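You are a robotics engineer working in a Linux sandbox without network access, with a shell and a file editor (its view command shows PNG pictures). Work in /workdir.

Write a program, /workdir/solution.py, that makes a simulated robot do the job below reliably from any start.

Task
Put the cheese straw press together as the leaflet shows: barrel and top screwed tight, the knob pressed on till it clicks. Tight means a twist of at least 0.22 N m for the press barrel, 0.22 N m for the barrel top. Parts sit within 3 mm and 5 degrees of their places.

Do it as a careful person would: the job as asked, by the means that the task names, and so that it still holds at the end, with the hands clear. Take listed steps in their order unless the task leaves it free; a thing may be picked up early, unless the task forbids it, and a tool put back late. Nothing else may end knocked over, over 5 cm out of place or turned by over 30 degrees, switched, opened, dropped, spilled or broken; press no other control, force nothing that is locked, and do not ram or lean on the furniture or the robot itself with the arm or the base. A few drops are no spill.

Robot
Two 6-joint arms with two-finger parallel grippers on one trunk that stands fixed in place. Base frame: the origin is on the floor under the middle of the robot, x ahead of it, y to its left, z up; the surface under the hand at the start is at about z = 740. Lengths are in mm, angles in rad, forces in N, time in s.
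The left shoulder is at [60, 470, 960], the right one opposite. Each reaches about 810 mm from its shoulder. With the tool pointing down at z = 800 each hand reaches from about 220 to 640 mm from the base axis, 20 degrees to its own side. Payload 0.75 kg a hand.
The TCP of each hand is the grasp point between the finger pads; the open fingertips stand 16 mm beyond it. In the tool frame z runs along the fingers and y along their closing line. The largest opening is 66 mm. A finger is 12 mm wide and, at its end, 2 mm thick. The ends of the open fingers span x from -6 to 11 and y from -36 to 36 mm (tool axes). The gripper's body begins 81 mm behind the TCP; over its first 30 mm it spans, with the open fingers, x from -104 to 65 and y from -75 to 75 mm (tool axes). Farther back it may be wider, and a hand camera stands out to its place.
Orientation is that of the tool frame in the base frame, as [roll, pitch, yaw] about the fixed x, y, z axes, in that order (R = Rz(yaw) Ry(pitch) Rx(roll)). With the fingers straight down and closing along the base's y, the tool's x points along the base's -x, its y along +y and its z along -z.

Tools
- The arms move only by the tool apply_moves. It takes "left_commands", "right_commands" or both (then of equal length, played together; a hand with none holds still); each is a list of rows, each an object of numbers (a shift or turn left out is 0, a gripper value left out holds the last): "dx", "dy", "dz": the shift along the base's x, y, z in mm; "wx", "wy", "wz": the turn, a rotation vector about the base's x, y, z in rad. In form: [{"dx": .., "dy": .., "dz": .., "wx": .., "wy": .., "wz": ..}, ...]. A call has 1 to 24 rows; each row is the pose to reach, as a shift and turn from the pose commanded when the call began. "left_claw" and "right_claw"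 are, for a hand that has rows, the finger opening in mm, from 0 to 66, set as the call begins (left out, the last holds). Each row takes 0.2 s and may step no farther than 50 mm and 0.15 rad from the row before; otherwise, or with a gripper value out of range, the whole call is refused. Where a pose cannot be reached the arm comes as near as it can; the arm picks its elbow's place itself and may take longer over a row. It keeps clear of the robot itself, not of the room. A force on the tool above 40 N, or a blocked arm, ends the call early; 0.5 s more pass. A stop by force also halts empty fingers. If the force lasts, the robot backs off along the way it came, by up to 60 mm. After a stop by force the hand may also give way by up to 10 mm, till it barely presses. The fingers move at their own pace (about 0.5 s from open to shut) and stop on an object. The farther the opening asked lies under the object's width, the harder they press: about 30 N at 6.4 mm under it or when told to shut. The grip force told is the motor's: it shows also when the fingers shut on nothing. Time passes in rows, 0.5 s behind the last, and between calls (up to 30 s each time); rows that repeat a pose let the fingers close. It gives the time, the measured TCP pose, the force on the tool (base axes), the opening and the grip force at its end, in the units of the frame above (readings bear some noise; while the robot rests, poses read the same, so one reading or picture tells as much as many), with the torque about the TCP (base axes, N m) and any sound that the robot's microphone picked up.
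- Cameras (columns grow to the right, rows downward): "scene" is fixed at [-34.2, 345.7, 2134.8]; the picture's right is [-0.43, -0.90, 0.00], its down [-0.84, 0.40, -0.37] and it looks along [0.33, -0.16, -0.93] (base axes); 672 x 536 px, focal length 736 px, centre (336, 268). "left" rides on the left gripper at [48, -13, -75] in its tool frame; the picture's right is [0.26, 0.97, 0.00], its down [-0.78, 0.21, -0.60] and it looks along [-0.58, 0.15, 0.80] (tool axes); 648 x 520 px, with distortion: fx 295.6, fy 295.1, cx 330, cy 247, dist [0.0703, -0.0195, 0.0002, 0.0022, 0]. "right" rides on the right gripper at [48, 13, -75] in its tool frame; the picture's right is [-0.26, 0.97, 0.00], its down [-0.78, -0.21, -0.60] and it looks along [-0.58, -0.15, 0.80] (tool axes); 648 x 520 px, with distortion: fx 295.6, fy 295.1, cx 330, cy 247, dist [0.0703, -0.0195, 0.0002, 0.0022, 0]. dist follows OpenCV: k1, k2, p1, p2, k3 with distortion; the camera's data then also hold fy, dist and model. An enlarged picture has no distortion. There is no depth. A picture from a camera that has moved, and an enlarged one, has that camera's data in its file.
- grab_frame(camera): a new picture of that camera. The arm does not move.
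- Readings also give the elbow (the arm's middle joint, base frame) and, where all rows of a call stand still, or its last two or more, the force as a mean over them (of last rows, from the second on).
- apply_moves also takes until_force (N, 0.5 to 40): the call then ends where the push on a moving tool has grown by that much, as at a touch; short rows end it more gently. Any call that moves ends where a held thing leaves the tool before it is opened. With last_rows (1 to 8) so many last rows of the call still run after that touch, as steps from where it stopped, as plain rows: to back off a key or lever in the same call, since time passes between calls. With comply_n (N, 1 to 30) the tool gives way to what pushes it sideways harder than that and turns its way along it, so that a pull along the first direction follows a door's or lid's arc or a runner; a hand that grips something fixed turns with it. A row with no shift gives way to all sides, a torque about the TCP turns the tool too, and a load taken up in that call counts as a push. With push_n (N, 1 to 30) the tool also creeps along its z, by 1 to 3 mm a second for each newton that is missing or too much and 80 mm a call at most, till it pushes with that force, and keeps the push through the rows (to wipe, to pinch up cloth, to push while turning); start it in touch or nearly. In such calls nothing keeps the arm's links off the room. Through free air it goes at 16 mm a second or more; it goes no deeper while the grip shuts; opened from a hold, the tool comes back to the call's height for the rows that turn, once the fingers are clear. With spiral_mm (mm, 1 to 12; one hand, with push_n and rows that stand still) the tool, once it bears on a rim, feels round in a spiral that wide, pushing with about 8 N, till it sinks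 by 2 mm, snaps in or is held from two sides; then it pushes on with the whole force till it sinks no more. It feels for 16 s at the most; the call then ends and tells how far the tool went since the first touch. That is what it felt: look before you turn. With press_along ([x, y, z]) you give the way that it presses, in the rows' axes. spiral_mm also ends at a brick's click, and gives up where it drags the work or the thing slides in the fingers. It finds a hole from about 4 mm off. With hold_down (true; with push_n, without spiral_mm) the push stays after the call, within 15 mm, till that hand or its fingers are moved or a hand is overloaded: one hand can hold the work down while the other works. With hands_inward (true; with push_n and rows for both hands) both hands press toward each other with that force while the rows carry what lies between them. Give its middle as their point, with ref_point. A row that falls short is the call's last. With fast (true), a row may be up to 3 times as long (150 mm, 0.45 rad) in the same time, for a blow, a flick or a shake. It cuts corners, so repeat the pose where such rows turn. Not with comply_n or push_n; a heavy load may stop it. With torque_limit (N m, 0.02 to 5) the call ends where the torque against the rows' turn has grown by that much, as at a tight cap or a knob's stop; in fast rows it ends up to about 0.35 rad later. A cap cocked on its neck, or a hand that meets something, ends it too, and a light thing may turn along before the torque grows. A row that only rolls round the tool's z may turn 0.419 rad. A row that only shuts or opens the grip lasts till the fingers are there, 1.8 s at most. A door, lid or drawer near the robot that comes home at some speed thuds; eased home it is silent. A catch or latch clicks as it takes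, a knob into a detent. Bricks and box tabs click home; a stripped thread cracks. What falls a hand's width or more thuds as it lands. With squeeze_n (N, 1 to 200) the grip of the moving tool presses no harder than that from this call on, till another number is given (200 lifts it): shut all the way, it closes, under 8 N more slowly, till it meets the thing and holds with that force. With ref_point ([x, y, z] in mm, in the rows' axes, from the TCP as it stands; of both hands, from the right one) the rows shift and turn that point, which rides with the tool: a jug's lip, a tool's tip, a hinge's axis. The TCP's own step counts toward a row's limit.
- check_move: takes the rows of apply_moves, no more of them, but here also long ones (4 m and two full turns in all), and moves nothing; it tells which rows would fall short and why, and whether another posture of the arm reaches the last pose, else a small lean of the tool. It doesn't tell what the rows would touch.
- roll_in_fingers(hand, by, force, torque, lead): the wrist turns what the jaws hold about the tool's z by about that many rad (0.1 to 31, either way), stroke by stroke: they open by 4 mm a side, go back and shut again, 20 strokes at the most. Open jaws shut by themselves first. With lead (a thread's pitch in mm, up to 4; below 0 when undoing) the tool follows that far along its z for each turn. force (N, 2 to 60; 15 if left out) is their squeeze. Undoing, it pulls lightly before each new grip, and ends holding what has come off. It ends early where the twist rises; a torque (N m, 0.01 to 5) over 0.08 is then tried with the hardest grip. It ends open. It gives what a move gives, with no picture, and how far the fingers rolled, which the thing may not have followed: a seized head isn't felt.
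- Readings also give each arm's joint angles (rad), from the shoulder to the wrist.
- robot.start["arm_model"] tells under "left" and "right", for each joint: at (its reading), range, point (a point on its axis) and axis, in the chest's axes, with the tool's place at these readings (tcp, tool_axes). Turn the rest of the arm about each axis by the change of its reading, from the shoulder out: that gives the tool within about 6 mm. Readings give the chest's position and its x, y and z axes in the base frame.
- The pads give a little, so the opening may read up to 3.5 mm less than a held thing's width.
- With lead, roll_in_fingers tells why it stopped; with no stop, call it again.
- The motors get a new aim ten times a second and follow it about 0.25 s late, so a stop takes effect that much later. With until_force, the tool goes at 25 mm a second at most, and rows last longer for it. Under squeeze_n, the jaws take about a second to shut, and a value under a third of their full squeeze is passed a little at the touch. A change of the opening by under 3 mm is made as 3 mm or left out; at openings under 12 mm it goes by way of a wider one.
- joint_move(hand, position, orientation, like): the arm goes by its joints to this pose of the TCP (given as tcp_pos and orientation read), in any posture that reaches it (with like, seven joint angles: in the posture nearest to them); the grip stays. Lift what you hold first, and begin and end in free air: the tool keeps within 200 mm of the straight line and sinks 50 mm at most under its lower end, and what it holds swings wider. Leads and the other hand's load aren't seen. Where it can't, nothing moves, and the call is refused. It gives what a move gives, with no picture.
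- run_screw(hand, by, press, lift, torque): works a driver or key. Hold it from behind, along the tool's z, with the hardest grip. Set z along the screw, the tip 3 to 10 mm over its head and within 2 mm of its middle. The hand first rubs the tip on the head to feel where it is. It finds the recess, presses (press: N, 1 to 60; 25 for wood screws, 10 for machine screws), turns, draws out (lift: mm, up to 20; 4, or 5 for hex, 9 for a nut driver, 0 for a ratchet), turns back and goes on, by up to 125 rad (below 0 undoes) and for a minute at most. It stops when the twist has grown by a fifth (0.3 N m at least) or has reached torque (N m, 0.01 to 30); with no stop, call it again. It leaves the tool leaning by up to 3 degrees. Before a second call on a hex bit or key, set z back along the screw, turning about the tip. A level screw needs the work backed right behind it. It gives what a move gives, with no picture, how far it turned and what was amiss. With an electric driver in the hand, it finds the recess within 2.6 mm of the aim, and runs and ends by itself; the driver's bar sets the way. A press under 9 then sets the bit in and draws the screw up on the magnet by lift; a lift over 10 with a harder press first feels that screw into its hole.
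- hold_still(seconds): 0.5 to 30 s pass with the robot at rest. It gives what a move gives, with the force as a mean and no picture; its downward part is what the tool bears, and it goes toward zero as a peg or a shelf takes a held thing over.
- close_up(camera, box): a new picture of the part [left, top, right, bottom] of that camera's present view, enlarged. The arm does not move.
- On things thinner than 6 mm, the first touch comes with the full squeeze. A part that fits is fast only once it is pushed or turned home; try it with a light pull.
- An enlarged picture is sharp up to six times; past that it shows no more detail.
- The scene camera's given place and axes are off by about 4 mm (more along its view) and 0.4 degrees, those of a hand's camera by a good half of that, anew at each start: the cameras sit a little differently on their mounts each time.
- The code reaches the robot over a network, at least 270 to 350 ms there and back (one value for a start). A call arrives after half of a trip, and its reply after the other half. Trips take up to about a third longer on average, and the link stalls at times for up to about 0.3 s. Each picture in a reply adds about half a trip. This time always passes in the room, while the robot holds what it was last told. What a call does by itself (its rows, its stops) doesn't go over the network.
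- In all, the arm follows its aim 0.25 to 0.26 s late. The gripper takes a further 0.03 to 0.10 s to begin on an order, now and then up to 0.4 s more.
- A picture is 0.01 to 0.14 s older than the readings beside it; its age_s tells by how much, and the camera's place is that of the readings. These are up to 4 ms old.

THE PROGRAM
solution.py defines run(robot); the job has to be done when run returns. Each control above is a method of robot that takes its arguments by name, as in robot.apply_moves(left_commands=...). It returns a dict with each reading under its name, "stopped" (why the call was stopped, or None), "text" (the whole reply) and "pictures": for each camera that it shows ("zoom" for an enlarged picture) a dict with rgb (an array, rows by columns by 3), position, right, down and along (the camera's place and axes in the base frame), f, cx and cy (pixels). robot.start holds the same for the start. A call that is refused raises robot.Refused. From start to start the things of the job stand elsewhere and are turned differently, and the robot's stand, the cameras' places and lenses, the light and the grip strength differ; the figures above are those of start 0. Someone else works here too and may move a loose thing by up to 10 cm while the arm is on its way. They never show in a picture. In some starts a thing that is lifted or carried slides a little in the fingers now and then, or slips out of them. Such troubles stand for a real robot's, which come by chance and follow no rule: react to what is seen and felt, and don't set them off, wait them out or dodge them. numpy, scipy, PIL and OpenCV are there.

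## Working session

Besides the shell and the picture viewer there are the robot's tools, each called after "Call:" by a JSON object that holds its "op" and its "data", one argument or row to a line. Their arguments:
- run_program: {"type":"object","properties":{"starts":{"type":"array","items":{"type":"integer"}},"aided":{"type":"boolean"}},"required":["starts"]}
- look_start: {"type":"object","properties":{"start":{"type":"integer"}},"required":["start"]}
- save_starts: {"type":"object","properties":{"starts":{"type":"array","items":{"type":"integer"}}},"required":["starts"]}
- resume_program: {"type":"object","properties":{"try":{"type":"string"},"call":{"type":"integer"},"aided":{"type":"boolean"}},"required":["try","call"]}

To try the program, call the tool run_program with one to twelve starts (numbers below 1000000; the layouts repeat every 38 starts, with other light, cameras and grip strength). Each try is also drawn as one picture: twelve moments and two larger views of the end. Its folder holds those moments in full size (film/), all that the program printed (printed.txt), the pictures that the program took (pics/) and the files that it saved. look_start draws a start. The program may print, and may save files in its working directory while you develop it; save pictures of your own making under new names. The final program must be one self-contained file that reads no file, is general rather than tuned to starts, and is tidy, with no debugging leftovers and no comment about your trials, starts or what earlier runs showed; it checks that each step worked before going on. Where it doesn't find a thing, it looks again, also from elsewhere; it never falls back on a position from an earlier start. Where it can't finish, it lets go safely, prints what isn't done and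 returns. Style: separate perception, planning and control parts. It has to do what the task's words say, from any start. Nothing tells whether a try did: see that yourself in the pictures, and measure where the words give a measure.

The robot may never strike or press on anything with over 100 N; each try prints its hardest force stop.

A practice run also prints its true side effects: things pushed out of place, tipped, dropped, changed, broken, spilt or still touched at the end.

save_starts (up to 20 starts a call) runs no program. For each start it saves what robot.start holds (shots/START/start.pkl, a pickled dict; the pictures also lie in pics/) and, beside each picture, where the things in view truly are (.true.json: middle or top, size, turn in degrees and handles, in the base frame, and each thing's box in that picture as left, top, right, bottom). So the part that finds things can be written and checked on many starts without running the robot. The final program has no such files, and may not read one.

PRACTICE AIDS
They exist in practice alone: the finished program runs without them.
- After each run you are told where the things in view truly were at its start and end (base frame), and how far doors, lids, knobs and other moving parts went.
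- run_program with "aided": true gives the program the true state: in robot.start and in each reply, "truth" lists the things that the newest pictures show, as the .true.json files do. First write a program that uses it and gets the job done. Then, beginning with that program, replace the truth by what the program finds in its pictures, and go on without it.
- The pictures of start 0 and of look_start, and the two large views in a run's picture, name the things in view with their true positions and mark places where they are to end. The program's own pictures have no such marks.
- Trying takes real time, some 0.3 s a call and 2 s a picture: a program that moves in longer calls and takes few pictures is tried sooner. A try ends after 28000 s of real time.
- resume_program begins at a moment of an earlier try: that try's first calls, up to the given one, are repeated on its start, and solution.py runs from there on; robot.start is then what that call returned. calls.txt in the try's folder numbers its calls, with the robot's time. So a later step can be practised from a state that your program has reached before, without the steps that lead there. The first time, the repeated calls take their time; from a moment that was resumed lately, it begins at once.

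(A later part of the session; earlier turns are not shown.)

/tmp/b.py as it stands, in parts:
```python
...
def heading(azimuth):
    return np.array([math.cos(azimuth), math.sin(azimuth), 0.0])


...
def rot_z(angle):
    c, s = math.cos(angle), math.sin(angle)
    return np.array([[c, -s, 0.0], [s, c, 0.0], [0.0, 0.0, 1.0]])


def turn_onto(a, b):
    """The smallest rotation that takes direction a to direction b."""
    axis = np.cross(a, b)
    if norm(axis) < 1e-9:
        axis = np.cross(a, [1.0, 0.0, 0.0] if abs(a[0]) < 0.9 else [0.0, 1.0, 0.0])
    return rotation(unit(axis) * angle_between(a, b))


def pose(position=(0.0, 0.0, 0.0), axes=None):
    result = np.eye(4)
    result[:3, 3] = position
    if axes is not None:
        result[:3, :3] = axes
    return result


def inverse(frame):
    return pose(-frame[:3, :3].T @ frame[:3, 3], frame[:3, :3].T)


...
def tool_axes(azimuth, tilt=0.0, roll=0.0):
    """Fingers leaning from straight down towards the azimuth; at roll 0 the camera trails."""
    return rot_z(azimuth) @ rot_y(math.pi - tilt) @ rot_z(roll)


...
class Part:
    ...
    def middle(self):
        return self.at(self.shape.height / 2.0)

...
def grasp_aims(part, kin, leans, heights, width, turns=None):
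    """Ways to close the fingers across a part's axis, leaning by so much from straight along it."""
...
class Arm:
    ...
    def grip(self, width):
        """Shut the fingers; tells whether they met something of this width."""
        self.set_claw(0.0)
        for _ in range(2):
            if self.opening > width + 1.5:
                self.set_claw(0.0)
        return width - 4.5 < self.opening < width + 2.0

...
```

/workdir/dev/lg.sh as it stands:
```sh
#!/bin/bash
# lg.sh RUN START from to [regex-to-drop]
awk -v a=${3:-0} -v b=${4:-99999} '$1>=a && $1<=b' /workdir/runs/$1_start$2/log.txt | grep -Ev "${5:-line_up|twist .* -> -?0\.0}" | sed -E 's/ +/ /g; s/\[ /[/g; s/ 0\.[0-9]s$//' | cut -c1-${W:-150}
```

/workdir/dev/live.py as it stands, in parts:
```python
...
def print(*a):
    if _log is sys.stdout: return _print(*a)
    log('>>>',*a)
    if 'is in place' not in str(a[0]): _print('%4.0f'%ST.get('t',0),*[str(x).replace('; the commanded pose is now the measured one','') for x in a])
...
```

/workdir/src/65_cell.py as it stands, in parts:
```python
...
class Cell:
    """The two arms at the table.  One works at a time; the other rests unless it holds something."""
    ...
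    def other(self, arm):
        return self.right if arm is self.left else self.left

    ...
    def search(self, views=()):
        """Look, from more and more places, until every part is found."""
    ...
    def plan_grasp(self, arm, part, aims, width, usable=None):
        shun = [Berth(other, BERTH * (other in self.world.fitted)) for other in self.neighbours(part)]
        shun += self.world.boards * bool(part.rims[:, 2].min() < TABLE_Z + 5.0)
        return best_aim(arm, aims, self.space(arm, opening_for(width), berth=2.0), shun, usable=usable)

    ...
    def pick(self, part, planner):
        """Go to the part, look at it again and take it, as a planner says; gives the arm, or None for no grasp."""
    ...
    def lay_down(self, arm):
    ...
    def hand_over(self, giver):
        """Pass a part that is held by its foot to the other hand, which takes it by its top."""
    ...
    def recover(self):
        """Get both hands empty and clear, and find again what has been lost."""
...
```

```bash
cd /workdir && cat > dev/flip.py <<'EOF'
"""Experiment: turn parts upside down after the survey, then do the job."""
import sys; sys.path.insert(0,'/workdir/dev')
from live import *
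import live
N=int(os.getcwd().split('start')[-1])
def taking_foot(frame, giving_tool, grip):
    closing = frame[:3, :3].T @ giving_tool[:3, 1]
    for turn in math.atan2(closing[1], closing[0]) + np.array([0.0, math.pi]):
        ax=tool_axes(turn,math.pi); local = pose(UP * grip.upturned - ax @ PAD, ax)
        yield Aim(0.0, frame @ local, -STAND_OFF * frame[:3, 2], hold=inverse(local), height=grip.upturned, width=grip.upturned_width)
def giving_foot(hold, taker):
    for x, z, side, spin in itertools.product((370.0, 300.0, 440.0), (1050.0, 1130.0), (0.0, 0.4, -0.4), range(12)):
        axis = -heading(side + math.copysign(math.pi / 2.0, taker.kin.shoulder[1]))
        frame = pose([x, 0.0, z], turn_onto(UP, axis) @ rot_z(spin * math.pi / 6.0))
        tool = frame @ inverse(hold)
        yield Aim(abs(side) + abs(x - 370.0) / 300.0 + (z - 1050.0) / 300.0, tool, -STAND_OFF * tool[:3, 2], frame=frame)
def flip(cell,name):
    part=cell.world.parts[name]; grip=GRIPS[name]
    def planner():
        plans=[cell.plan_grasp(a,part,grasp_aims(part,a.kin,(0.0,0.3),(grip.fitting,),grip.width),grip.width) for a in cell.arms]
        return min(filter(None,plans),key=lambda p:p.cost,default=None)
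    arm=cell.pick(part,planner)
    if arm is None: return print('cannot flip',name)
    ta,ga=live.taking_aims,live.giving_aims
    live.taking_aims,live.giving_aims=taking_foot,giving_foot
    try: cell.hand_over(arm)
    finally: live.taking_aims,live.giving_aims=ta,ga
    cell.lay_down(cell.other(arm)); print('flipped',name,part.middle.round())
FLIPS={}
_survey=Cell.survey
def survey(s):
    _survey(s)
    for name in FLIPS.get(N,()):
        try: flip(s,name)
        except Trouble as t: print('flip trouble',name,t); s.recover(); s.search()
    if N in FLIPS:
        for p in s.world.parts.values(): p.frame=None
        _survey(s); print('survey',[(p.name,round(math.degrees(p.tilt))) for p in s.world.parts.values() if p.tilt>0.2])
Cell.survey=survey
EOF
cat > solution.py <<'EOF'
import sys; sys.path.insert(0,'/workdir/dev')
from flip import *
FLIPS.update({123:('top','barrel'),128:('top','die'),127:('ring',),135:('knob','die'),134:('barrel','knob'),133:('ring','knob')})
EOF
grep -n "def tool_axes" -A8 src/*.py
```

```text
src/00_geometry.py:126:def tool_axes(azimuth, tilt=0.0, roll=0.0):
src/00_geometry.py-127-    """Fingers leaning from straight down towards the azimuth; at roll 0 the camera trails."""
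src/00_geometry.py-128-    return rot_z(azimuth) @ rot_y(math.pi - tilt) @ rot_z(roll)
src/00_geometry.py-129-
src/00_geometry.py-130-
```

Call:
{"op": "run_program", "data": {
  "starts": [123,128,127,135,134,133],
  "aided": true
}}

```text
start 123: the program ran to its end; ended at 1917 s after 1017 calls; force stops 0; side effects: press top is still touched; picture: runs/053_start123/film.png
truly, at the start (base frame, mm): press foot ring middle [476.0, 105.0, 758.0], turned -84.0 degrees; star die middle [589.0, 375.0, 756.0], turned -62.0 degrees; plunger middle [558.0, 92.0, 822.0], turned -70.0 degrees; finger yoke middle [435.0, 609.0, 753.0], turned 144.0 degrees; stop collar middle [394.0, 61.0, 749.0], turned 72.0 degrees; press barrel middle [331.0, 253.0, 795.0], turned 42.0 degrees; barrel top middle [316.0, -240.0, 758.0], turned 149.0 degrees; palm knob middle [491.0, -265.0, 765.0], turned -30.0 degrees; maple board middle [452.0, -148.0, 745.0], turned -99.0 degrees
truly, at the end (base frame, mm): press foot ring middle [375.0, 175.0, 758.0], turned -137.0 degrees; star die middle [375.0, 175.0, 759.0], turned -160.0 degrees; plunger middle [376.0, 176.0, 837.0], turned -83.0 degrees; finger yoke middle [376.0, 175.0, 858.0], turned 156.0 degrees; stop collar middle [207.0, 540.0, 1004.0], turned -160.0 degrees; press barrel middle [375.0, 175.0, 820.0], turned 144.0 degrees; barrel top middle [206.0, 540.0, 1000.0], turned 57.0 degrees; palm knob middle [491.0, -265.0, 765.0], turned -30.0 degrees; maple board middle [454.0, 474.0, 745.0], turned -84.0 degrees
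 129 flipped top [501. 246. 748.]
 195 flipped barrel [ 357. -187.  803.]
 234 survey [('barrel', 180), ('top', 178)]
 674 The barrel is tight at 0.34 N m.
1396 The top is tight at 0.39 N m.
1433 The collar does not go in; trying again.
1473 The collar does not go in; trying again.
1477 Trouble with the collar: the collar has shifted too far in the fingers.
1526 The collar does not go in; trying again.
1561 The collar does not go in; trying again.
1565 Trouble with the collar: the collar has shifted too far in the fingers.
1620 The collar does not go in; trying again.
1657 The collar does not go in; trying again.
1693 The collar does not go in; trying again.
1695 Trouble with the collar: the collar does not go in.
1742 The collar does not go in; trying again.
1778 The collar does not go in; trying again.
1782 Trouble with the collar: the press is not where it stood.
1829 The collar does not go in; trying again.
1873 Trouble with the collar: the press is not to be seen where it stood.
1891 Trouble with the collar: the press is not to be seen where it stood.
1908 Trouble with the collar: the press is not to be seen where it stood.
1908 Stopping: the collar could not be put on.  Not done: collar, knob.
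1917 cpu 57 calls 1017 MB 238

start 128: the program ran to its end; ended at 1374 s after 652 calls; force stops 0; side effects: none; picture: runs/053_start128/film.png
truly, at the start (base frame, mm): press foot ring middle [465.0, 195.0, 758.0], turned -73.0 degrees; star die middle [504.0, 331.0, 746.0], turned -141.0 degrees; plunger middle [421.0, 95.0, 822.0], turned -170.0 degrees; finger yoke middle [560.0, 469.0, 755.0], turned -156.0 degrees; stop collar middle [559.0, -91.0, 759.0], turned 129.0 degrees; press barrel middle [359.0, 317.0, 795.0], turned 47.0 degrees; barrel top middle [354.0, -108.0, 758.0], turned -45.0 degrees; palm knob middle [525.0, 60.0, 755.0], turned 134.0 degrees; maple board middle [430.0, -110.0, 745.0], turned -89.0 degrees
truly, at the end (base frame, mm): press foot ring middle [398.0, 169.0, 758.0], turned 168.0 degrees; star die middle [398.0, 169.0, 759.0], turned 96.0 degrees; plunger middle [398.0, 169.0, 837.0], turned -165.0 degrees; finger yoke middle [397.0, 169.0, 858.0], turned 165.0 degrees; stop collar middle [398.0, 169.0, 889.0], turned -145.0 degrees; press barrel middle [398.0, 169.0, 820.0], turned -85.0 degrees; barrel top middle [398.0, 169.0, 871.0], turned 137.0 degrees; palm knob middle [398.0, 169.0, 923.0], turned 118.0 degrees; maple board middle [458.0, 525.0, 745.0], turned -87.0 degrees
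 133 flipped top [310. 154. 748.]
 184 flip trouble die the right hand was stopped: stopped in row 12 (right hand): the held thing left the tool
 235 survey [('die', 20), ('top', 175)]
 644 Trouble with the barrel: the barrel has slipped out of the fingers.
 737 The barrel is tight at 0.37 N m.
1179 The top is tight at 0.39 N m.
1368 The press is put together.
1374 cpu 50 calls 652 MB 238

start 127: the program ran to its end; ended at 1181 s after 580 calls; force stops 0; side effects: none; picture: runs/053_start127/film.png
truly, at the start (base frame, mm): press foot ring middle [435.0, 250.0, 758.0], turned -93.0 degrees; star die middle [331.0, 196.0, 746.0], turned -75.0 degrees; plunger middle [391.0, -289.0, 753.0], turned 136.0 degrees; finger yoke middle [462.0, 660.0, 755.0], turned -177.0 degrees; stop collar middle [443.0, 83.0, 749.0], turned -126.0 degrees; press barrel middle [340.0, 338.0, 795.0], turned 149.0 degrees; barrel top middle [548.0, 267.0, 748.0], turned 43.0 degrees; palm knob middle [417.0, 144.0, 755.0], turned -34.0 degrees; maple board middle [439.0, -57.0, 745.0], turned -93.0 degrees; maple board middle [410.0, 579.0, 745.0], turned -78.0 degrees; leaflet middle [764.0, 249.0, 873.0], turned -103.0 degrees
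truly, at the end (base frame, mm): press foot ring middle [422.0, 187.0, 758.0], turned 94.0 degrees; star die middle [421.0, 187.0, 759.0], turned -123.0 degrees; finger yoke middle [421.0, 187.0, 858.0], turned 139.0 degrees; stop collar middle [421.0, 187.0, 889.0], turned -74.0 degrees; press barrel middle [422.0, 187.0, 820.0], turned 93.0 degrees; barrel top middle [422.0, 187.0, 871.0], turned 9.0 degrees; palm knob middle [421.0, 187.0, 923.0], turned -28.0 degrees; maple board middle [410.0, 579.0, 745.0], turned -78.0 degrees
 120 flipped ring [ 507. -248.  756.]
 160 survey [('ring', 180), ('plunger', 95)]
 296 Trouble with the die: the left hand was stopped: stopped in row 6 (left hand): the held thing left the tool.
 644 The barrel is tight at 0.34 N m.
1072 The top is tight at 0.42 N m.
1176 The press is put together.
1181 cpu 46 calls 580 MB 241

start 135: the program ran to its end; ended at 1362 s after 677 calls; force stops 0; side effects: none; picture: runs/053_start135/film.png
truly, at the start (base frame, mm): press foot ring middle [439.0, 216.0, 758.0], turned -94.0 degrees; star die middle [527.0, 545.0, 756.0], turned 52.0 degrees; plunger middle [300.0, 133.0, 822.0], turned -10.0 degrees; finger yoke middle [347.0, 349.0, 745.0], turned -141.0 degrees; stop collar middle [356.0, 207.0, 749.0], turned 134.0 degrees; press barrel middle [555.0, 647.0, 805.0], turned -155.0 degrees; barrel top middle [463.0, 58.0, 758.0], turned -83.0 degrees; palm knob middle [492.0, -123.0, 765.0], turned -170.0 degrees; maple board middle [426.0, -63.0, 745.0], turned -95.0 degrees; maple board middle [408.0, 565.0, 745.0], turned -90.0 degrees; leaflet middle [756.0, 268.0, 873.0], turned -84.0 degrees
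truly, at the end (base frame, mm): press foot ring middle [409.0, 181.0, 758.0], turned 174.0 degrees; star die middle [409.0, 180.0, 759.0], turned 4.0 degrees; finger yoke middle [408.0, 181.0, 858.0], turned 141.0 degrees; stop collar middle [408.0, 180.0, 889.0], turned 136.0 degrees; press barrel middle [409.0, 181.0, 820.0], turned 51.0 degrees; barrel top middle [409.0, 181.0, 871.0], turned -109.0 degrees; palm knob middle [408.0, 180.0, 923.0], turned -136.0 degrees; maple board middle [408.0, 565.0, 745.0], turned -90.0 degrees
 139 flipped knob [483. 328. 754.]
 233 flipped die [ 321. -248.  745.]
 272 survey [('die', 180), ('knob', 179)]
 338 Trouble with the die: the right hand was stopped: stopped in row 6 (right hand): the held thing left the tool.
 439 Trouble with the die: the left hand was stopped: stopped in row 5 (left hand): the held thing left the tool.
 814 The barrel is tight at 0.35 N m.
1150 The top is tight at 0.37 N m.
1357 The press is put together.
1362 cpu 64 calls 677 MB 234

start 134: the program ran to its end; ended at 1377 s after 647 calls; force stops 0; side effects: none; picture: runs/053_start134/film.png
truly, at the start (base frame, mm): press foot ring middle [462.0, 151.0, 758.0], turned -108.0 degrees; star die middle [361.0, 96.0, 746.0], turned -100.0 degrees; plunger middle [490.0, -161.0, 832.0], turned 63.0 degrees; finger yoke middle [484.0, 549.0, 755.0], turned 80.0 degrees; stop collar middle [406.0, -32.0, 759.0], turned 166.0 degrees; press barrel middle [411.0, 364.0, 805.0], turned -57.0 degrees; barrel top middle [547.0, -59.0, 758.0], turned -48.0 degrees; palm knob middle [357.0, -158.0, 765.0], turned 95.0 degrees; maple board middle [435.0, -142.0, 745.0], turned -98.0 degrees
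truly, at the end (base frame, mm): press foot ring middle [448.0, 164.0, 758.0], turned -169.0 degrees; star die middle [449.0, 164.0, 759.0], turned -149.0 degrees; plunger middle [449.0, 164.0, 837.0], turned 110.0 degrees; finger yoke middle [449.0, 164.0, 858.0], turned -39.0 degrees; stop collar middle [449.0, 164.0, 889.0], turned -104.0 degrees; press barrel middle [448.0, 164.0, 820.0], turned 49.0 degrees; barrel top middle [448.0, 164.0, 871.0], turned -10.0 degrees; palm knob middle [449.0, 164.0, 923.0], turned 45.0 degrees; maple board middle [458.0, 480.0, 745.0], turned -89.0 degrees
 130 flipped barrel [ 431. -334.  794.]
 208 flipped knob [359. 206. 754.]
 248 survey [('barrel', 180), ('knob', 179)]
 659 The barrel is tight at 0.36 N m.
1132 The top is tight at 0.34 N m.
1372 The press is put together.
1377 cpu 51 calls 647 MB 235

start 133: the program ran to its end; ended at 1362 s after 636 calls; force stops 0; side effects: none; picture: runs/053_start133/film.png
truly, at the start (base frame, mm): press foot ring middle [416.0, 160.0, 758.0], turned -77.0 degrees; star die middle [354.0, 323.0, 746.0], turned 108.0 degrees; plunger middle [550.0, -108.0, 832.0], turned 76.0 degrees; finger yoke middle [478.0, 412.0, 755.0], turned -49.0 degrees; stop collar middle [404.0, -216.0, 759.0], turned 21.0 degrees; press barrel middle [575.0, 267.0, 795.0], turned 109.0 degrees; barrel top middle [307.0, 117.0, 748.0], turned -118.0 degrees; palm knob middle [341.0, -153.0, 765.0], turned -18.0 degrees; maple board middle [439.0, -99.0, 745.0], turned -92.0 degrees
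truly, at the end (base frame, mm): press foot ring middle [400.0, 125.0, 758.0], turned 72.0 degrees; star die middle [400.0, 125.0, 759.0], turned 72.0 degrees; plunger middle [399.0, 125.0, 837.0], turned 84.0 degrees; finger yoke middle [399.0, 125.0, 858.0], turned -21.0 degrees; stop collar middle [399.0, 125.0, 889.0], turned 129.0 degrees; press barrel middle [400.0, 125.0, 820.0], turned 43.0 degrees; barrel top middle [400.0, 125.0, 871.0], turned -101.0 degrees; palm knob middle [399.0, 125.0, 923.0], turned 147.0 degrees; maple board middle [357.0, 499.0, 745.0], turned -92.0 degrees
 130 flipped ring [ 483. -332.  758.]
 204 flipped knob [411. 208. 754.]
 244 survey [('ring', 180), ('knob', 180)]
 660 The barrel is tight at 0.35 N m.
1131 The top is tight at 0.37 N m.
1357 The press is put together.
1362 cpu 55 calls 636 MB 231
```

```bash
cd /workdir; W=200 dev/lg.sh 053 123 830 1480 'line_up|twist|still' | cut -c1-170 | head -150
```

```text
 830 #421 plan_fitting_grasp top left 0.1 [0. 14. 0.] [0.4 0.6 1.5 0. 1.1 -0. ]
 831 #423 refit top 0.45/0.45 [500.6 282.3 739.1] err [-0.4 -0.7 -0.4] tilt 0.3/180
 831 #423 plan_fitting_grasp top left 0.1 [0. 14. 0.] [0.4 0.6 1.5 0. 1.1 -0. ]
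 837 #426 advance left z 762 [0.1 -0.3 -0.4] [] F [1.4 -0.3 1.5] Mz -0.02 op 66.0
 838 #427 grip left True 56.2 58.0 N 28.8
 843 #430 fit_held top 0.47/0.47 [419.5 223.8 939.4] err [-0.1 -0.5 0.9] tilt 3.4/180
 843 #430 hold left [-0.7 -0.7 11.5] lean 3.4
 843 #431 fit_upright barrel 0.59/0.59 [374.9 176.6 764. ] err [-0.1 0.6 -1. ] tilt 0.0/0
 851 #434 advance left z 919 [-0.7 -0.1 -0.9] [] F [1.2 -0.6 1.7] Mz -0.03 op 56.2
 853 #435 advance left z 892 [0.5 -1.5 4. ] [2.] F [-0.8 1. 15.8] Mz -0.03 op 56.0
 855 #436 advance left z 892 [1.6 -1.9 3.9] [7.] F [-3. 2.2 22.8] Mz 0.02 op 56.0
 860 #440 fit_upright barrel 0.22/0.22 [374. 174.2 764.2] err [-2. -1.8 -0.8] tilt 0.0/0
 860 #440 fit_upright top 0.49/0.49 [374.7 173.4 862.6] err [0.7 -1.6 -11.9] tilt 0.0/180
 860 #440 fit_upright top 0.50/0.50 [374.5 173.4 869.9] err [0.5 -1.6 -4.6] tilt 0.0/180
 860 #440 fit_on_axis top 0.54/0.54 [374.4 173.5 865.4] err [0.3 -1.3 -9.1] tilt 1.9/180
 860 #440 plan_steadying [374.5 173.4 738.7] [374.5 173.4 738.7] {'height': 82.0} [1.1 0.9 1.6 0.1 -0.9 0. ]
 869 #442 joint_move right [0.5 0.5 0. 1.7 0. -0.2 0. ]
 874 #444 steady barrel [374.5 173.4 818.7] err [-1.5 -2.6 -1.3] tilt 0.0/0 ring [376.0, 176.0, 758.0] -133.0 rel -79.0 tilt 0
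 881 #447 advance right z 824 [0.4 -0.4 -0.7] [] F [-3.2 -6.1 3.1] Mz 0.04 op 66.0
 883 #448 grip right True 47.0 48.2 N 29.2
 892 #451 grip left True 57.2 58.0 N 28.9
 946 #481 fit_upright top 0.57/0.57 [366.9 175.1 862.6] err [-8.2 -0.7 -11.9] tilt 1.8/180
 963 #486 grip left True 56.0 58.0 N 29.3
1106 #573 fit_upright top 0.56/0.56 [362.8 178.1 863.1] err [-8.4 0.3 -12.4] tilt 1.7/180
1124 #579 grip left True 56.2 58.0 N 29.1
1273 #674 fit_upright top 0.42/0.42 [371.7 181.4 863.3] err [-3.4 -8.4 -12.2] tilt 1.6/180
1286 #678 grip left True 56.8 58.0 N 29.1
1347 #719 fit_upright top 0.26/0.26 [380.7 190.7 864.7] err [0.6 0.9 -10.8] tilt 1.6/179
1358 #723 grip left True 56.5 58.0 N 29.1
1390 #744 fit_upright top 0.27/0.27 [375.4 192.8 864.2] err [-1.7 2.1 -11.3] tilt 1.6/180
1396 #747 >>> The top is tight at 0.39 N m.
1399 #748 joint_move right [0.2 0.2 0. 1.8 0.1 0.2 0. ]
1410 #752 fit_upright barrel 0.16/0.16 [378.4 177.4 764.1] err [3.3 2.5 -0.9] tilt 0.2/0
1410 #752 fit_upright top 0.38/0.38 [379.3 190.6 862.6] err [1.3 -0.4 -11.9] tilt 0.0/180
1410 #752 fit_upright top 0.40/0.40 [378.2 190.4 871.9] err [0.2 -0.6 -2.6] tilt 0.1/180
1410 #752 fit_on_axis top 0.49/0.49 [379.7 190.1 863.5] err [1.6 -0.5 -11. ] tilt 2.6/180
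1410 #752 >>> The top is in place.
1410 #752 plan_fitting_grasp collar left 0.5 [0. 15. 0.] [0.9 0.7 1.2 -0. 1.2 -0. ]
1414 #754 refit collar 0.79/0.79 [393.2 60.3 739.2] err [-0.9 -0.7 -0.8] tilt 0.5/0
1414 #754 plan_fitting_grasp collar left 0.1 [0. 15. 0.] [0.9 0.7 1.2 -0. 1.2 -0. ]
1419 #757 advance left z 763 [-0.3 -0.2 -0.2] [] F [1. -1.7 1.6] Mz -0.01 op 42.0
1421 #758 grip left True 24.8 26.0 N 28.9
1426 #761 fit_held collar 0.67/0.38 [419.7 238.6 937.6] err [-0.4 -1.3 -1.4] tilt 1.0/0
1426 #761 hold left [-0.9 -0.6 14.9] lean 0.8
1426 #762 fit_upright top 0.45/0.45 [377.2 185.4 862.6] err [-0.8 -5.6 -11.9] tilt 0.0/180
1433 #765 advance left z 934 [1.9 -1.3 5.9] [] F [2.7 -2.2 11.3] Mz -0.03 op 24.5
1433 #765 >>> The collar does not go in; trying again.
1437 #768 fit_held collar 0.43/0.38 [418.1 235.7 938.3] err [-0.2 -0.9 -3. ] tilt 15.1/26
1437 #768 hold left [-2.3 -0.9 14.5] lean 14.1
1437 #769 fit_upright top 0.44/0.44 [377.3 185.6 862.6] err [-0.7 -5.4 -11.9] tilt 0.0/180
1449 #774 advance left z 934 [2.8 -1.6 7.2] [] F [1.9 -1.3 12.2] Mz -0.01 op 24.2
1454 #776 advance left z 934 [2.4 -2.1 6.9] [2.] F [1.5 -0.8 12.4] Mz 0.02 op 24.2
1460 #778 advance left z 934 [2.6 -2.4 6.8] [2.] F [1.1 -1.7 12.7] Mz -0.04 op 24.2
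1466 #780 advance left z 934 [2.2 -2.8 7.1] [2.] F [0.7 -0.7 11.7] Mz 0.00 op 24.2
1473 #782 advance left z 934 [3.1 -2.4 7.1] [2.] F [1.6 -1.2 12.7] Mz -0.03 op 24.2
1473 #782 feel_in False
1473 #782 >>> The collar does not go in; trying again.
1477 #785 fit_held collar 0.65/0.54 [417.2 236.3 940.4] err [-0.6 -0.9 -1.8] tilt 10.8/13
1477 #785 hold left [-2. -0.7 12.6] lean 24.8
1477 #785 >>> Trouble with the collar: the collar has shifted too far in the fingers.
1477 #785 recover
```

```bash
cd /workdir && W=260 dev/lg.sh 053 123 200 240 'line_up|twist|still' | cut -c1-260 | head -20;  W=200 dev/lg.sh 053 123 790 831 'line_up|twist' | cut -c1-200; ls runs/053_start123/ | grep top; cat src/45_finding.py
```

```text
 234 #119 find ['ring', 'die', 'barrel', 'plunger', 'yoke', 'top', 'collar', 'knob'] collar 0.72 [394. 60. 748.] 1; knob 0.72 [490. -267. 763.] 0; plunger 0.66 [558. 91. 822.] 0; yoke 0.66 [435. 609. 752.] 10; barrel 0.66 [356. -188. 802.] 180; die 0.65 [589. 
 234 #119 >>> survey [('barrel', 180), ('top', 178)]
 234 #119 plan_moving_grasp ring left 0.6 [0. 26. 0.] [0.7 0.8 1. -0. 1.3 -0. ]
 790 #398 advance left z 883 [-0.3 0.4 -1.1] [] F [0.5 -0.9 1.8] Mz -0.02 op 59.0
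 792 #399 advance left z 870 [1. 0.2 -0.1] [2.] F [-0. -0.4 9.8] Mz 0.07 op 59.0
 798 #403 fit_upright barrel 0.38/0.38 [374.4 176.3 764.1]
 798 #403 fit_upright barrel 0.64/0.64 [374.9 175.6 763.7]
 798 #403 fit_on_axis yoke 0.64/0.64 [375.4 175.6 852.2]
 798 #403 >>> The yoke is in place.
 798 #403 plan_fitting_grasp top None
 798 #403 plan_moving_grasp top left 0.5 [3.1 3. 0. ] [0.4 0.7 1.4 0. 1.1 -0.1]
 802 #405 refit top 0.43/0.43 [500.7 246. 739.1]
 802 #405 plan_moving_grasp top left 0.2 [0. 12. 0.] [0.5 0.6 1.4 0. 1.1 0.2]
 807 #408 still top True 0.52 [0.1 -0. 0. ]
 810 #409 advance left z 760 [3.1 -2.1 1.6] [] F [-1.9 0.6 1.9] Mz 0.00 op 66.0
 812 #410 advance left z 760 [0.7 -0.8 -2.2] [2.5] F [1.3 -0.9 1.5] Mz 0.01 op 66.0
 813 #411 grip left True 56.5 58.0 N 29.3
 815 #412 stand
 815 #413 fit_held top 0.51/0.51 [501.5 245.5 784.1] err [-0.9 -0.4 -1.4] tilt 2.4/180
 815 #413 hold left [0.7 -0.2 9.4] lean 2.5
 818 #415 fit_held top 0.53/0.53 [500.8 282.9 784.9] err [-0.8 -1.3 -0.7] tilt 2.5/177
 818 #415 hold left [0.6 -0.3 8.8] lean 0.9
 822 #417 advance left z 777 [0.3 -0.3 -0.4] [] F [-5.1 1.9 1.1] Mz -0.02 op 56.5
 824 #418 advance left z 766 [-1.1 0.4 -2.2] [] F [-0.5 0.1 0.8] Mz -0.01 op 56.5
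 826 #419 advance left z 757 [-0. -0.1 0.9] [1.5] F [-1.6 0.5 7.4] Mz 0.07 op 56.5
 830 #421 plan_fitting_grasp top left 0.1 [0. 14. 0.] [0.4 0.6 1.5 0. 1.1 -0. ]
 831 #423 refit top 0.45/0.45 [500.6 282.3 739.1] err [-0.4 -0.7 -0.4] tilt 0.3/180
 831 #423 plan_fitting_grasp top left 0.1 [0. 14. 0.] [0.4 0.6 1.5 0. 1.1 -0. ]
f028_refit_top.jpg
f035_fit_held_top.jpg
f040_fit_held_top.jpg
f042_fit_held_top.jpg
f053_fit_held_top.jpg
f055_fit_held_top.jpg
f1000_fit_upright_top.jpg
f1002_fit_upright_top.jpg
f1007_fit_upright_top.jpg
f1009_fit_upright_top.jpg
f1011_fit_upright_top.jpg
f1013_fit_upright_top.jpg
f405_refit_top.jpg
f413_fit_held_top.jpg
f415_fit_held_top.jpg
f423_refit_top.jpg
f430_fit_held_top.jpg
f440_fit_on_axis_top.jpg
f440_fit_upright_top.jpg
f481_fit_upright_top.jpg
f573_fit_upright_top.jpg
f674_fit_upright_top.jpg
f719_fit_upright_top.jpg
f744_fit_upright_top.jpg
f752_fit_on_axis_top.jpg
f752_fit_upright_top.jpg
f762_fit_upright_top.jpg
f769_fit_upright_top.jpg
f799_fit_upright_top.jpg
f809_fit_upright_top.jpg
f810_fit_upright_top.jpg
f817_fit_upright_top.jpg
f847_fit_upright_top.jpg
f857_fit_upright_top.jpg
f864_fit_upright_top.jpg
f879_fit_upright_top.jpg
f880_fit_upright_top.jpg
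f906_fit_upright_top.jpg
f916_fit_upright_top.jpg
f923_fit_upright_top.jpg
f924_fit_upright_top.jpg
f939_fit_upright_top.jpg
f940_fit_upright_top.jpg
f954_fit_upright_top.jpg
f964_fit_upright_top.jpg
f971_fit_upright_top.jpg
f985_fit_upright_top.jpg
f987_fit_upright_top.jpg
f989_fit_upright_top.jpg
f991_fit_upright_top.jpg
f996_fit_upright_top.jpg
f998_fit_upright_top.jpg
# ======================================================================================
# Perception: finding the table, the boards and the parts
# ======================================================================================

MAP_STEP = 4.0
GOOD_FIT, SURE_FIT, POOR_FIT = 0.55, 0.48, 0.3
ROUGH_REACHES = (4.0, 4.0, 3.0, 3.0, 2.0, 2.0, 1.4, 1.0, 0.7, 0.5)


def ramp(values, none, full):
    return np.clip((values - none) / (full - none), 0.0, 1.0)


def tint(shades, colour):
    """How much shades, taken relative to the table's wood, look like a colour."""
    light, red, blue = np.moveaxis(shades, -1, 0)
    if colour == "wood":
        return ramp(np.hypot(red, blue), 0.22, 0.12)
    if colour == "copper":
        return ramp(red, 0.1, 0.25) * ramp(red, 1.0, 0.8) * ramp(blue, 0.17, 0.07) * ramp(red + blue, -0.05, 0.1)
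    if colour == "red":
        return ramp(red, 0.3, 0.6) * ramp(blue + 0.2 * red, 0.12, 0.24)
    if colour == "brass":
        return ramp(blue, -0.08, -0.2) * ramp(red + blue, 0.1, -0.05)
    grey = ramp(0.75 * blue - 0.65 * red, 0.05, 0.2) * ramp(red, 0.08, 0.0)
    return grey * {"white": ramp(light, -0.35, 0.05), "black": ramp(light, -0.15, -0.4), "steel": 1.0}[colour]


def table_grid(height, low=(160.0, -700.0), high=(900.0, 1000.0), step=MAP_STEP):
    x, y = np.meshgrid(np.arange(low[0], high[0], step), np.arange(low[1], high[1], step), indexing="ij")
    return np.stack([x, y, np.full(x.shape, height)], axis=-1)


def shades_at(view, points, blur):
    level = level_for(blur * view.scale_at(points.reshape(-1, 3).mean(axis=0)))
    return sample(view.shades(level), view.project(points) / 2.0 ** level)


def wood_shades(views):
    """The shades of the table's wood, as each camera shows them."""
    grid = table_grid(TABLE_Z, (300.0, -300.0), (700.0, 640.0), 12.0)
    samples = {}
    for view in views:
        samples.setdefault(view.camera, []).append(shades_at(view, grid, 2.0)[view.sees(grid)])
    return {camera: np.median(np.concatenate(found), axis=0) for camera, found in samples.items()}


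def table_map(views, grid, measure, behind=None):
    """The mean over the views of a measure of their shades, on a level grid, and where none sees it."""
    total, count = np.zeros(grid.shape[:2]), np.zeros(grid.shape[:2])
    for view in views:
        seen = view.sees(grid)
        if behind is not None:
            seen &= behind(view.eye + (grid - view.eye) * (view.eye[2] - TABLE_Z) / (view.eye[2] - grid[0, 0, 2]))
        if seen.any():
            level = level_for(2.0 * view.scale_at(grid[seen].mean(axis=0)))
            total[seen] += measure(sample(view.shades(level), view.project(grid) / 2.0 ** level)[seen] - view.wood)
            count += seen
    return (total / np.maximum(count, 1.0)).astype(np.float32), count == 0


def find_table(views):
    """The near right and far left corners of what there is to use of the table: where its wood ends."""
    grid = table_grid(TABLE_Z)
    wood, unseen = table_map(views, grid, lambda shades: tint(shades, "wood"))
    votes = np.where(unseen, -0.05, wood - 0.5)
    x, y = grid[:, 0, 0], grid[0, :, 1]
    across = np.cumsum(votes[x > 300.0].sum(axis=0))
    right, left = y[across[y < 0.0].argmin()], y[across.argmax()]
    front = x[np.cumsum(votes[:, (y > right) & (y < left)].sum(axis=1))[x < 400.0].argmin()]
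    return np.array([front, right]), np.array([x[-1], left])


def find_boards(views, world):
    """Rectangles of the boards' size that are paler and yellower than the table round them."""
    grid = table_grid(TABLE_Z + BOARD_SIZE[2])
    pale, unseen = table_map(views, grid, lambda shades: np.clip(
        shades[..., 0] - 2.0 * (shades[..., 1] + shades[..., 2]), -0.6, 0.6) * tint(shades, "wood"))
    pale[unseen] = 0.0
    slopes = [np.clip(cv2.Sobel(pale, cv2.CV_32F, *order, scale=0.125), -0.05, 0.05) for order in ((0, 1), (1, 0))]
    offsets = table_grid(0.0, (-200.0, -200.0), (201.0, 201.0))
    turns = np.radians(np.arange(0.0, 180.0, 1.5))
    best, best_turn = np.zeros(pale.shape, np.float32), np.zeros(pale.shape)
    for turn in turns:
        inside = ramp(Block(pose(axes=rot_z(turn)), BOARD_SIZE + 100.0 * UP).distance(offsets), 4.0, -4.0)
        kernels = np.gradient(inside.astype(np.float32))
        score = sum(cv2.filter2D(slope, -1, kernel, borderType=cv2.BORDER_CONSTANT) for slope, kernel in zip(slopes, kernels))
        best_turn[score > best] = turn
        best = np.maximum(best, score)
    boards = []
    best[~world.on_table(grid, 60.0)] = 0.0
    while best.max() > 5.0 and len(boards) < 2:
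        spot = np.unravel_index(best.argmax(), best.shape)
        boards.append(Block(pose(grid[spot] - UP * BOARD_SIZE[2] / 2.0, rot_z(best_turn[spot])), BOARD_SIZE))
        best[boards[-1].distance(grid) < 115.0] = 0.0
    return boards


def colour_spots(views, world, shape, height, area):
    """Places on a level grid where a patch of the part's colour and size stands out, the clearest first."""
    grid = table_grid(height, *area)
    share, _ = table_map(views, grid, lambda shades: tint(shades, shape.colour), lambda behind: world.on_table(behind, 6.0))
    blur = max(shape.radius / 1.5, shape.span / 2.2) / MAP_STEP
    patch = cv2.GaussianBlur(share, (0, 0), blur) - 0.7 * cv2.GaussianBlur(share, (0, 0), 2.5 * blur)
    peaks = (patch == cv2.dilate(patch, np.ones((9, 9)))) & (patch > max(0.03, 0.2 * patch.max()))
    return grid[peaks][np.argsort(-patch[peaks])]


def lying_poses(shape, tilt, spot, floor):
    """The ways in which a part can lie at this tilt with its coloured middle over a spot."""
    if abs(math.sin(tilt)) > 0.1:
        turns = np.linspace(0.0, 2 * math.pi, int(max(10.0, 0.8 * shape.size)), endpoint=False)
    else:
        turns = np.linspace(0.0, math.pi, 1 if shape.wings is None else 18, endpoint=False)
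    for turn in turns:
        axes = rot_z(turn) @ rot_y(tilt)
        foot = spot - axes[:, 2] * shape.bulk
        yield pose([foot[0], foot[1], floor - (shape.rims @ axes[2]).min()], axes)


def leaning(part, world):
    """A part that lies on the table, tipped up onto the edge of a board; None if it reaches no board."""
    feet = part.rims[part.rims[:, 2] < TABLE_Z + 3.0]
    gaps = world.board_gap(feet)
    if part.name == "plunger" or not len(feet) or gaps.min() > 5.0 or gaps.max() < 0.4 * part.shape.radius:
        return None
    nearest = feet[np.abs(gaps).argmin()]
    outward = unit([world.board_gap(nearest + way) - world.board_gap(nearest - way) for way in np.eye(3)])
    turn = rotation(np.cross(UP, outward) * math.atan2(BOARD_SIZE[2], max(gaps.max(), part.shape.radius)))
    tipped = Part(part.shape, pose(part.middle, turn) @ shifted(part.frame, -part.middle))
    return Part(part.shape, shifted(tipped.frame, (TABLE_Z - tipped.rims[:, 2].min()) * UP))


def best_views(views, points, count):
    """The views that show some points best, from as many different places as there are."""
    centre = points.mean(axis=0)
    worth = np.array([view.sees(points).mean() ** 2 * min(view.scale_at(centre), 2.5) ** 0.5 for view in views])
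    chosen = []
    while len(chosen) < count and worth.max() > 0.1:
        chosen.append(views[worth.argmax()])
        worth *= [norm(view.eye - chosen[-1].eye) > 5.0 for view in views]
    return chosen


def likeness(part, views, shifts, blur, screens=()):
    """How well the edges and the colour in the views go with a part, for each of some shifts."""
    edges, colours, length, count = np.zeros(len(shifts)), np.zeros(len(shifts)), 0.0, 0
    for view in views:
        points, tangents, weights = outline(view, part, part.shape.size / 7.0, screens)
        faces = transform(part.frame, part.shape.faces(transform(inverse(part.frame), view.eye)))
        faces = faces[view.sees(faces, screens)]
        if len(points):
            across = in_picture(view, points, tangents)[1]
            level = level_for(blur * view.scale_at(part.middle))
            grain = sample(view.grain(level), view.project(points + shifts[:, None]) / 2.0 ** level, cv2.BORDER_CONSTANT)
            edges += (grain[..., 0] * (across[:, 0] ** 2 - across[:, 1] ** 2)
                      + grain[..., 1] * 2.0 * across[:, 0] * across[:, 1]) @ weights
            length += weights.sum()
        if len(faces):
            colours += tint(shades_at(view, faces + shifts[:, None], 0.7) - view.wood, part.shape.colour).sum(axis=1)
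            count += len(faces)
    return edges / (length + 12.0), (colours + 3.0) / (count + 4.0)


def level_shifts(reach, step):
    return np.array([(x, y, 0.0) for x in np.arange(-reach, reach + 0.1, step) for y in np.arange(-reach, reach + 0.1, step)])


def slide_onto(part, views, shifts, blur, screens=()):
    """The part at that shift which goes best with the views, and how well it does."""
    edges, colours = likeness(part, views, shifts, blur, screens)
    worth = edges + 0.25 * colours
    return float(worth.max()), Part(part.shape, shifted(part.frame, shifts[worth.argmax()]))


def merit(fit):
    """How sure a fit is, from 0 to about 1, by its edges and its colour."""
    colour = likeness(fit.part, fit.views, np.zeros((1, 3)), 1.0, fit.screens)[1][0]
    needed = 0.25 if fit.part.shape.colour == "steel" else 0.6
    return fit.score * (0.4 + 0.6 * min(1.0, colour / needed))


def unlike(guesses, least, count):
    """The best few of some (worth, part, floor) guesses that are turned differently or lie on other floors."""
    chosen = []
    for worth, part, floor in sorted(guesses, key=lambda guess: -guess[0]):
        if worth >= least and all(floor != other or norm(difference(rival.frame, part.frame)[3:]) > 0.5
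                                  for _, rival, other in chosen):
            chosen.append((worth, part, floor))
    return chosen[:count]


def fits_at(shape, spot, tilts, views, world, screens=()):
    """Fits of a part near a spot, from the most promising ways for it to lie flat or to lean on a board."""
    around = spot + np.array(list(itertools.product((-1.0, 0.0, 1.0), repeat=3))) * [0.6 * shape.size, 0.6 * shape.size, 10.0]
    views = best_views(views, around, 5)
    reach = 9.0 if shape.height < 100.0 and shape.wings is None else 24.0
    shifts = level_shifts(9.0 if shape.name == "plunger" else reach, 3.0)
    for tilt in tilts if views else ():
        guesses = [slide_onto(Part(shape, frame), views[:3], shifts, 2.5, screens) + (floor,)
                   for floor in world.floors(spot, 14.0 + 2.0 * shape.size * abs(math.sin(tilt)))
                   for frame in lying_poses(shape, tilt, spot, floor)]
        flat = [guess for guess in guesses if not world.is_sunk(guess[1])]
        tipped = [leaning(part, world) for _, part, _ in unlike(guesses, 0.0, 4)]
        tipped = [slide_onto(part, views[:3], level_shifts(6.0, 2.0), 2.5, screens) + (TABLE_Z,) for part in tipped if part]
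        least = max([0.25] + [0.75 * guess[0] for guess in flat + tipped])
        for _, part, floor in unlike(flat, least, 3):
            yield Fit(part, views, pose_spread(5.0, 0.15, 0.15), screens, floor=floor).settle(ROUGH_REACHES)
        for _, part, floor in unlike(tipped, least, 2):
            yield Fit(part, views, pose_spread(5.0, 0.035, 0.15), screens, floor=floor).settle(ROUGH_REACHES)


def evidence(fit):
    """Of fits to one thing, the true one explains the most edges and lies within the pictures; most things stand."""
    axis = np.linspace(fit.part.at(0.0), fit.part.at(fit.part.shape.height), 8)
    within = max((view.inside(view.project(axis)).mean() for view in fit.views), default=0.0)
    return fit.seen ** 0.3 * (merit(fit) - 0.2) * (1.2 if fit.part.tilt < 0.4 else 1.0) * (0.2 + 0.8 * within)


def polished(fit, tries=6):
    """The best of some fits that begin a little aside of a given one."""
    random, shape = np.random.default_rng(0), fit.part.shape
    spread = pose_spread(3.0, 0.1, 0.1)
    for _ in range(tries):
        pivot = pose(fit.part.at(shape.bulk))
        jolt = nudge(random.normal(size=6) * ([0.8] * 3 + [2.0 / shape.size] * 3))
        other = Fit(Part(shape, pivot @ jolt @ inverse(pivot) @ fit.part.frame), fit.views, spread, fit.screens, floor=fit.floor)
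        fit = max(fit, other.settle(ROUGH_REACHES[-5:]), key=lambda each: each.score)
    return fit


def best_fit(fits):
    best = max(fits, key=evidence, default=None)
    return polished(best) if best is not None and 0.2 < merit(best) < 0.62 else best


def overlaps(part, others):
    core = np.array([part.at(part.shape.bulk)])
    return any(other.distance(core)[0] < 0.0 for other in others)


def find_parts(names, views, world, area=None):
    """The best fit for each of the named parts that the views show, no two in one place."""
    area = area or (world.table_low - 20.0, world.table_high)
    taken = [part for part in world.parts.values() if part.frame is not None and part.name not in names]
    found = []
    for shape in (SHAPES[name] for name in names):
        searches = [[(spot, tilts) for spot in colour_spots(views, world, shape, TABLE_Z + height, area)[:6]]
                    for height, tilts in ([(100.0, shape.rests[:2]), (28.0, shape.rests)] if shape.name == "barrel"
                                          else [(17.0, shape.rests)])]
        for spot, tilts in filter(None, itertools.chain(*itertools.zip_longest(*searches))):
            fit = best_fit(fit for fit in fits_at(shape, spot, tilts, views, world) if not overlaps(fit.part, taken))
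            if fit is not None:
                found.append(fit)
                if merit(fit) > GOOD_FIT:
                    break
    result = {}
    for fit in sorted(found, key=merit, reverse=True):
        if fit.part.name not in result and merit(fit) > POOR_FIT and not overlaps(fit.part, taken):
            result[fit.part.name] = fit
            taken.append(fit.part)
    return result


def star_height(frame, view, heights):
    """The height on a die's axis about which the view is most like a six-pointed star, and how much so."""
    turns = np.arange(48) * math.pi / 24.0
    circles = np.arange(5.0, 8.6, 0.7)[:, None, None] * np.stack([np.cos(turns), np.sin(turns), 0.0 * turns], axis=1)
    aside = unit(np.cross(transform(inverse(frame), view.eye), UP))

    def starriness(height, off):
        shades = shades_at(view, transform(frame, circles + height * UP + off * aside), 0.3).mean(axis=0)
        waves = np.sum(np.abs(np.fft.rfft(shades, axis=0)) ** 2, axis=1)
        return waves[6] / (waves[2:12].sum() + 0.3)

    worth, height = max((starriness(height, off), height) for height in heights for off in (-1.2, -0.6, 0.0, 0.6, 1.2))
    return height, worth


def brass_share(ring, view):
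    """How much of the inside of a standing ring looks like the die."""
    points = transform(ring.frame, [radius * heading(turn) + 18.0 * UP for radius in (10.0, 13.0, 16.0)
                                    for turn in np.arange(12) * math.pi / 6.0])
    seen = view.sees(points, [ring])
    return float(np.sum(seen * tint(shades_at(view, points[None], 0.7) - view.wood, "brass")) / (seen.sum() + 1.0))


def fit_cocked(ring, view):
    """The likeliest pose of a die that is wedged aslant in a ring, and how star-like its hole then looks."""
    frames = [pose(ring.at(28.0), rotation(0.6 * heading(turn))) @ pose(-6.0 * UP) for turn in np.arange(24) * math.pi / 12.0]
    fits = [Fit(Part(SHAPES["die"], frame), [view], pose_spread(1.0, 0.1), [ring]).settle(ROUGH_REACHES[3:]) for frame in frames]
    fit, worth = max(((fit, star_height(fit.part.frame, view, (1.0, 2.5, 4.0))[1]) for fit in fits),
                     key=lambda entry: entry[0].score + entry[1])
    return fit.part.frame, worth


def finished(fit):
    return fit.settle((0.5, 0.35, 0.35), fit.part.shape.size / 25.0)


def lowered(fit, world):
    """One view hardly tells how high the end of a lying rod is: with nothing under it, it is on the floor."""
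    part = fit.part
    rod = np.linspace(part.at(0.0), part.at(part.shape.height), 12)
    edge = world.board_gap(rod)
    if edge.min() < 12.0 and edge.max() > -12.0 or any(other.distance(rod).min() < 20.0 for other in fit.screens):
        return fit
    axis = part.frame[:3, 2]
    axes = turn_onto(axis, unit(axis * [1.0, 1.0, 0.0]) + UP / math.tan(part.shape.lying)) @ part.frame[:3, :3]
    guess = slide_onto(Part(part.shape, pose(part.at(0.0), axes)), fit.views, level_shifts(3.0, 1.5), 1.5, fit.screens)[1]
    return Fit(guess, fit.views, pose_spread(3.0, 0.005, 0.1), fit.screens, floor=fit.floor).settle(ROUGH_REACHES)


def refit(part, views, world, screens=()):
    """A closer fit of a loose part that is about where it was; None if the views do not show it there."""
    lowest = part.rims[:, 2].min()
    floor = min(world.floors(part.middle, 1e3), key=lambda z: abs(z - lowest)) if lowest < TABLE_Z + 22.0 else None
    fits = [Fit(part, views, pose_spread(5.0, tilt, 0.1), screens, floor=floor).settle(ROUGH_REACHES) for tilt in (0.03, 0.1)]
    fits += fits_at(part.shape, part.at(part.shape.bulk), part.shape.rests, views, world, screens)
    fit = best_fit([fit for fit in fits if not world.is_sunk(fit.part)] or fits)
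    if merit(fit) < 0.28 or (fit.score < 0.42 and norm(fit.part.middle - part.middle) > 6.0):
        return None
    if part.name == "plunger" and fit.part.tilt > 1.0 and abs(fit.part.tilt - part.shape.lying) > 0.03:
        fit = lowered(fit, world)
    if part.name == "die":
        height, worth = star_height(fit.part.frame, views[-1], np.arange(-4.0, 17.0))
        if worth > 0.25 and height > part.shape.height / 2.0:
            fit = Fit(Part(part.shape, fit.part.turned_over), views, pose_spread(1.0, 0.03), screens, floor=fit.floor)
    return finished(fit)


def is_still_there(part, view, screens):
    fit = Fit(part, [view], pose_spread(2.0, 0.05, 0.05), screens).settle(ROUGH_REACHES[4:])
    return merit(fit) > 0.28 and norm(fit.part.at(part.shape.bulk) - part.at(part.shape.bulk)) < 5.0


def fit_upright(part, view, screens, reach, rise=0.7, lean=0.003):
    """The fit of a part that stands within a reach of its pose, about as high and as straight."""
    found = part
    for far, step in ((reach, 3.0), (6.0, 1.5)) if reach > 20.0 else ((reach, 1.5),):
        moved = [Part(screen.shape, shifted(screen.frame, found.middle - part.middle)) for screen in screens]
        found = slide_onto(found, [view], level_shifts(far, step), step, moved)[1]
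    return finished(Fit(found, [view], pose_spread([2.0, 2.0, rise], lean, 0.05), moved).settle(ROUGH_REACHES[3:]))


def fit_on_axis(shape, foot, heights, view, screens):
    """The fit of a part that stands over a point, at about one of some heights."""
    guesses = [slide_onto(Part(shape, frame), [view], level_shifts(1.5, 1.5), 1.5, screens)
               for height in heights for frame in lying_poses(shape, 0.0, foot, foot[2] + height)]
    fits = [Fit(part, [view], pose_spread([1.5, 1.5, 4.0], 0.04, 0.1), screens).settle(ROUGH_REACHES[3:])
            for _, part in sorted(guesses, key=lambda guess: -guess[0])[:2]]
    return finished(max(fits, key=lambda fit: fit.score))


def fit_held(part, view):
    """The fit of a part in the fingers, where it may have slid, or swung about the line between the pads."""
    def worth(each):
        return each.score - min(0.15, 0.012 * norm(each.part.middle - part.middle) + 0.2 * angle_between(
            each.part.frame[:3, 2], part.frame[:3, 2]))

    axes, pad = view.tool[:3, :3], transform(view.tool, PAD)
    spread = pose_spread([2.0, 0.7, 2.0], [0.015, 0.05], 0.03, axes)
    fit = Fit(part, [view], spread, pivot=pad).settle(ROUGH_REACHES[4:])
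    if fit.score < 0.55:
        length, axis = 12.0 + 0.2 * part.shape.height, part.frame[:3, 2]
        shifts = table_grid(0.0, (-12.0, -length), (12.1, length), 1.5).reshape(-1, 3)[:, :2] @ [np.cross(axes[:, 1], axis), axis]
        for swings, tries in ((np.linspace(-0.2, 0.2, 9), 9), (np.linspace(-1.3, 1.3, 45), 3)):
            guesses = [slide_onto(Part(part.shape, pose(pad, rotation(axes[:, 1] * swing)) @ shifted(part.frame, -pad)),
                                  [view], shifts, 1.0) for swing in swings]
            for _, guess in sorted(guesses, key=lambda guess: -guess[0])[:tries]:
                other = Fit(guess, [view], spread, pivot=pad).settle(ROUGH_REACHES[4:])
                if other.seen > 0.3 * fit.seen and worth(other) > worth(fit):
                    fit = other
            if fit.score > 0.45:
                break
    return finished(fit)


def least_seen(views, world, hint, tried):
    """The place on the table where another look is most needed, near a hint if there is one."""
    grid = table_grid(TABLE_Z + 15.0, world.table_low + 30.0, (760.0, world.table_high[1] - 30.0), 20.0)
    seen = np.zeros(grid.shape[:2], np.float32)
    for view in views:
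        seen += view.sees(grid) * (0.6 if view.camera == "scene" else 1.0)
    need = cv2.GaussianBlur(0.3 ** seen * (world.leaflet.distance(grid) > 0.0), (0, 0), 2.5)
    for spot in tried:
        need = need * (1.0 - 0.95 * np.exp(-np.sum((grid - spot)[..., :2] ** 2, axis=-1) / 110.0 ** 2))
    centre, spread = ((450.0, 200.0), 600.0) if hint is None else (hint[:2], 250.0)
    need = need / (1.0 + np.sum((grid[..., :2] - centre) ** 2, axis=-1) / spread ** 2)
    return grid[np.unravel_index(need.argmax(), need.shape)]
```

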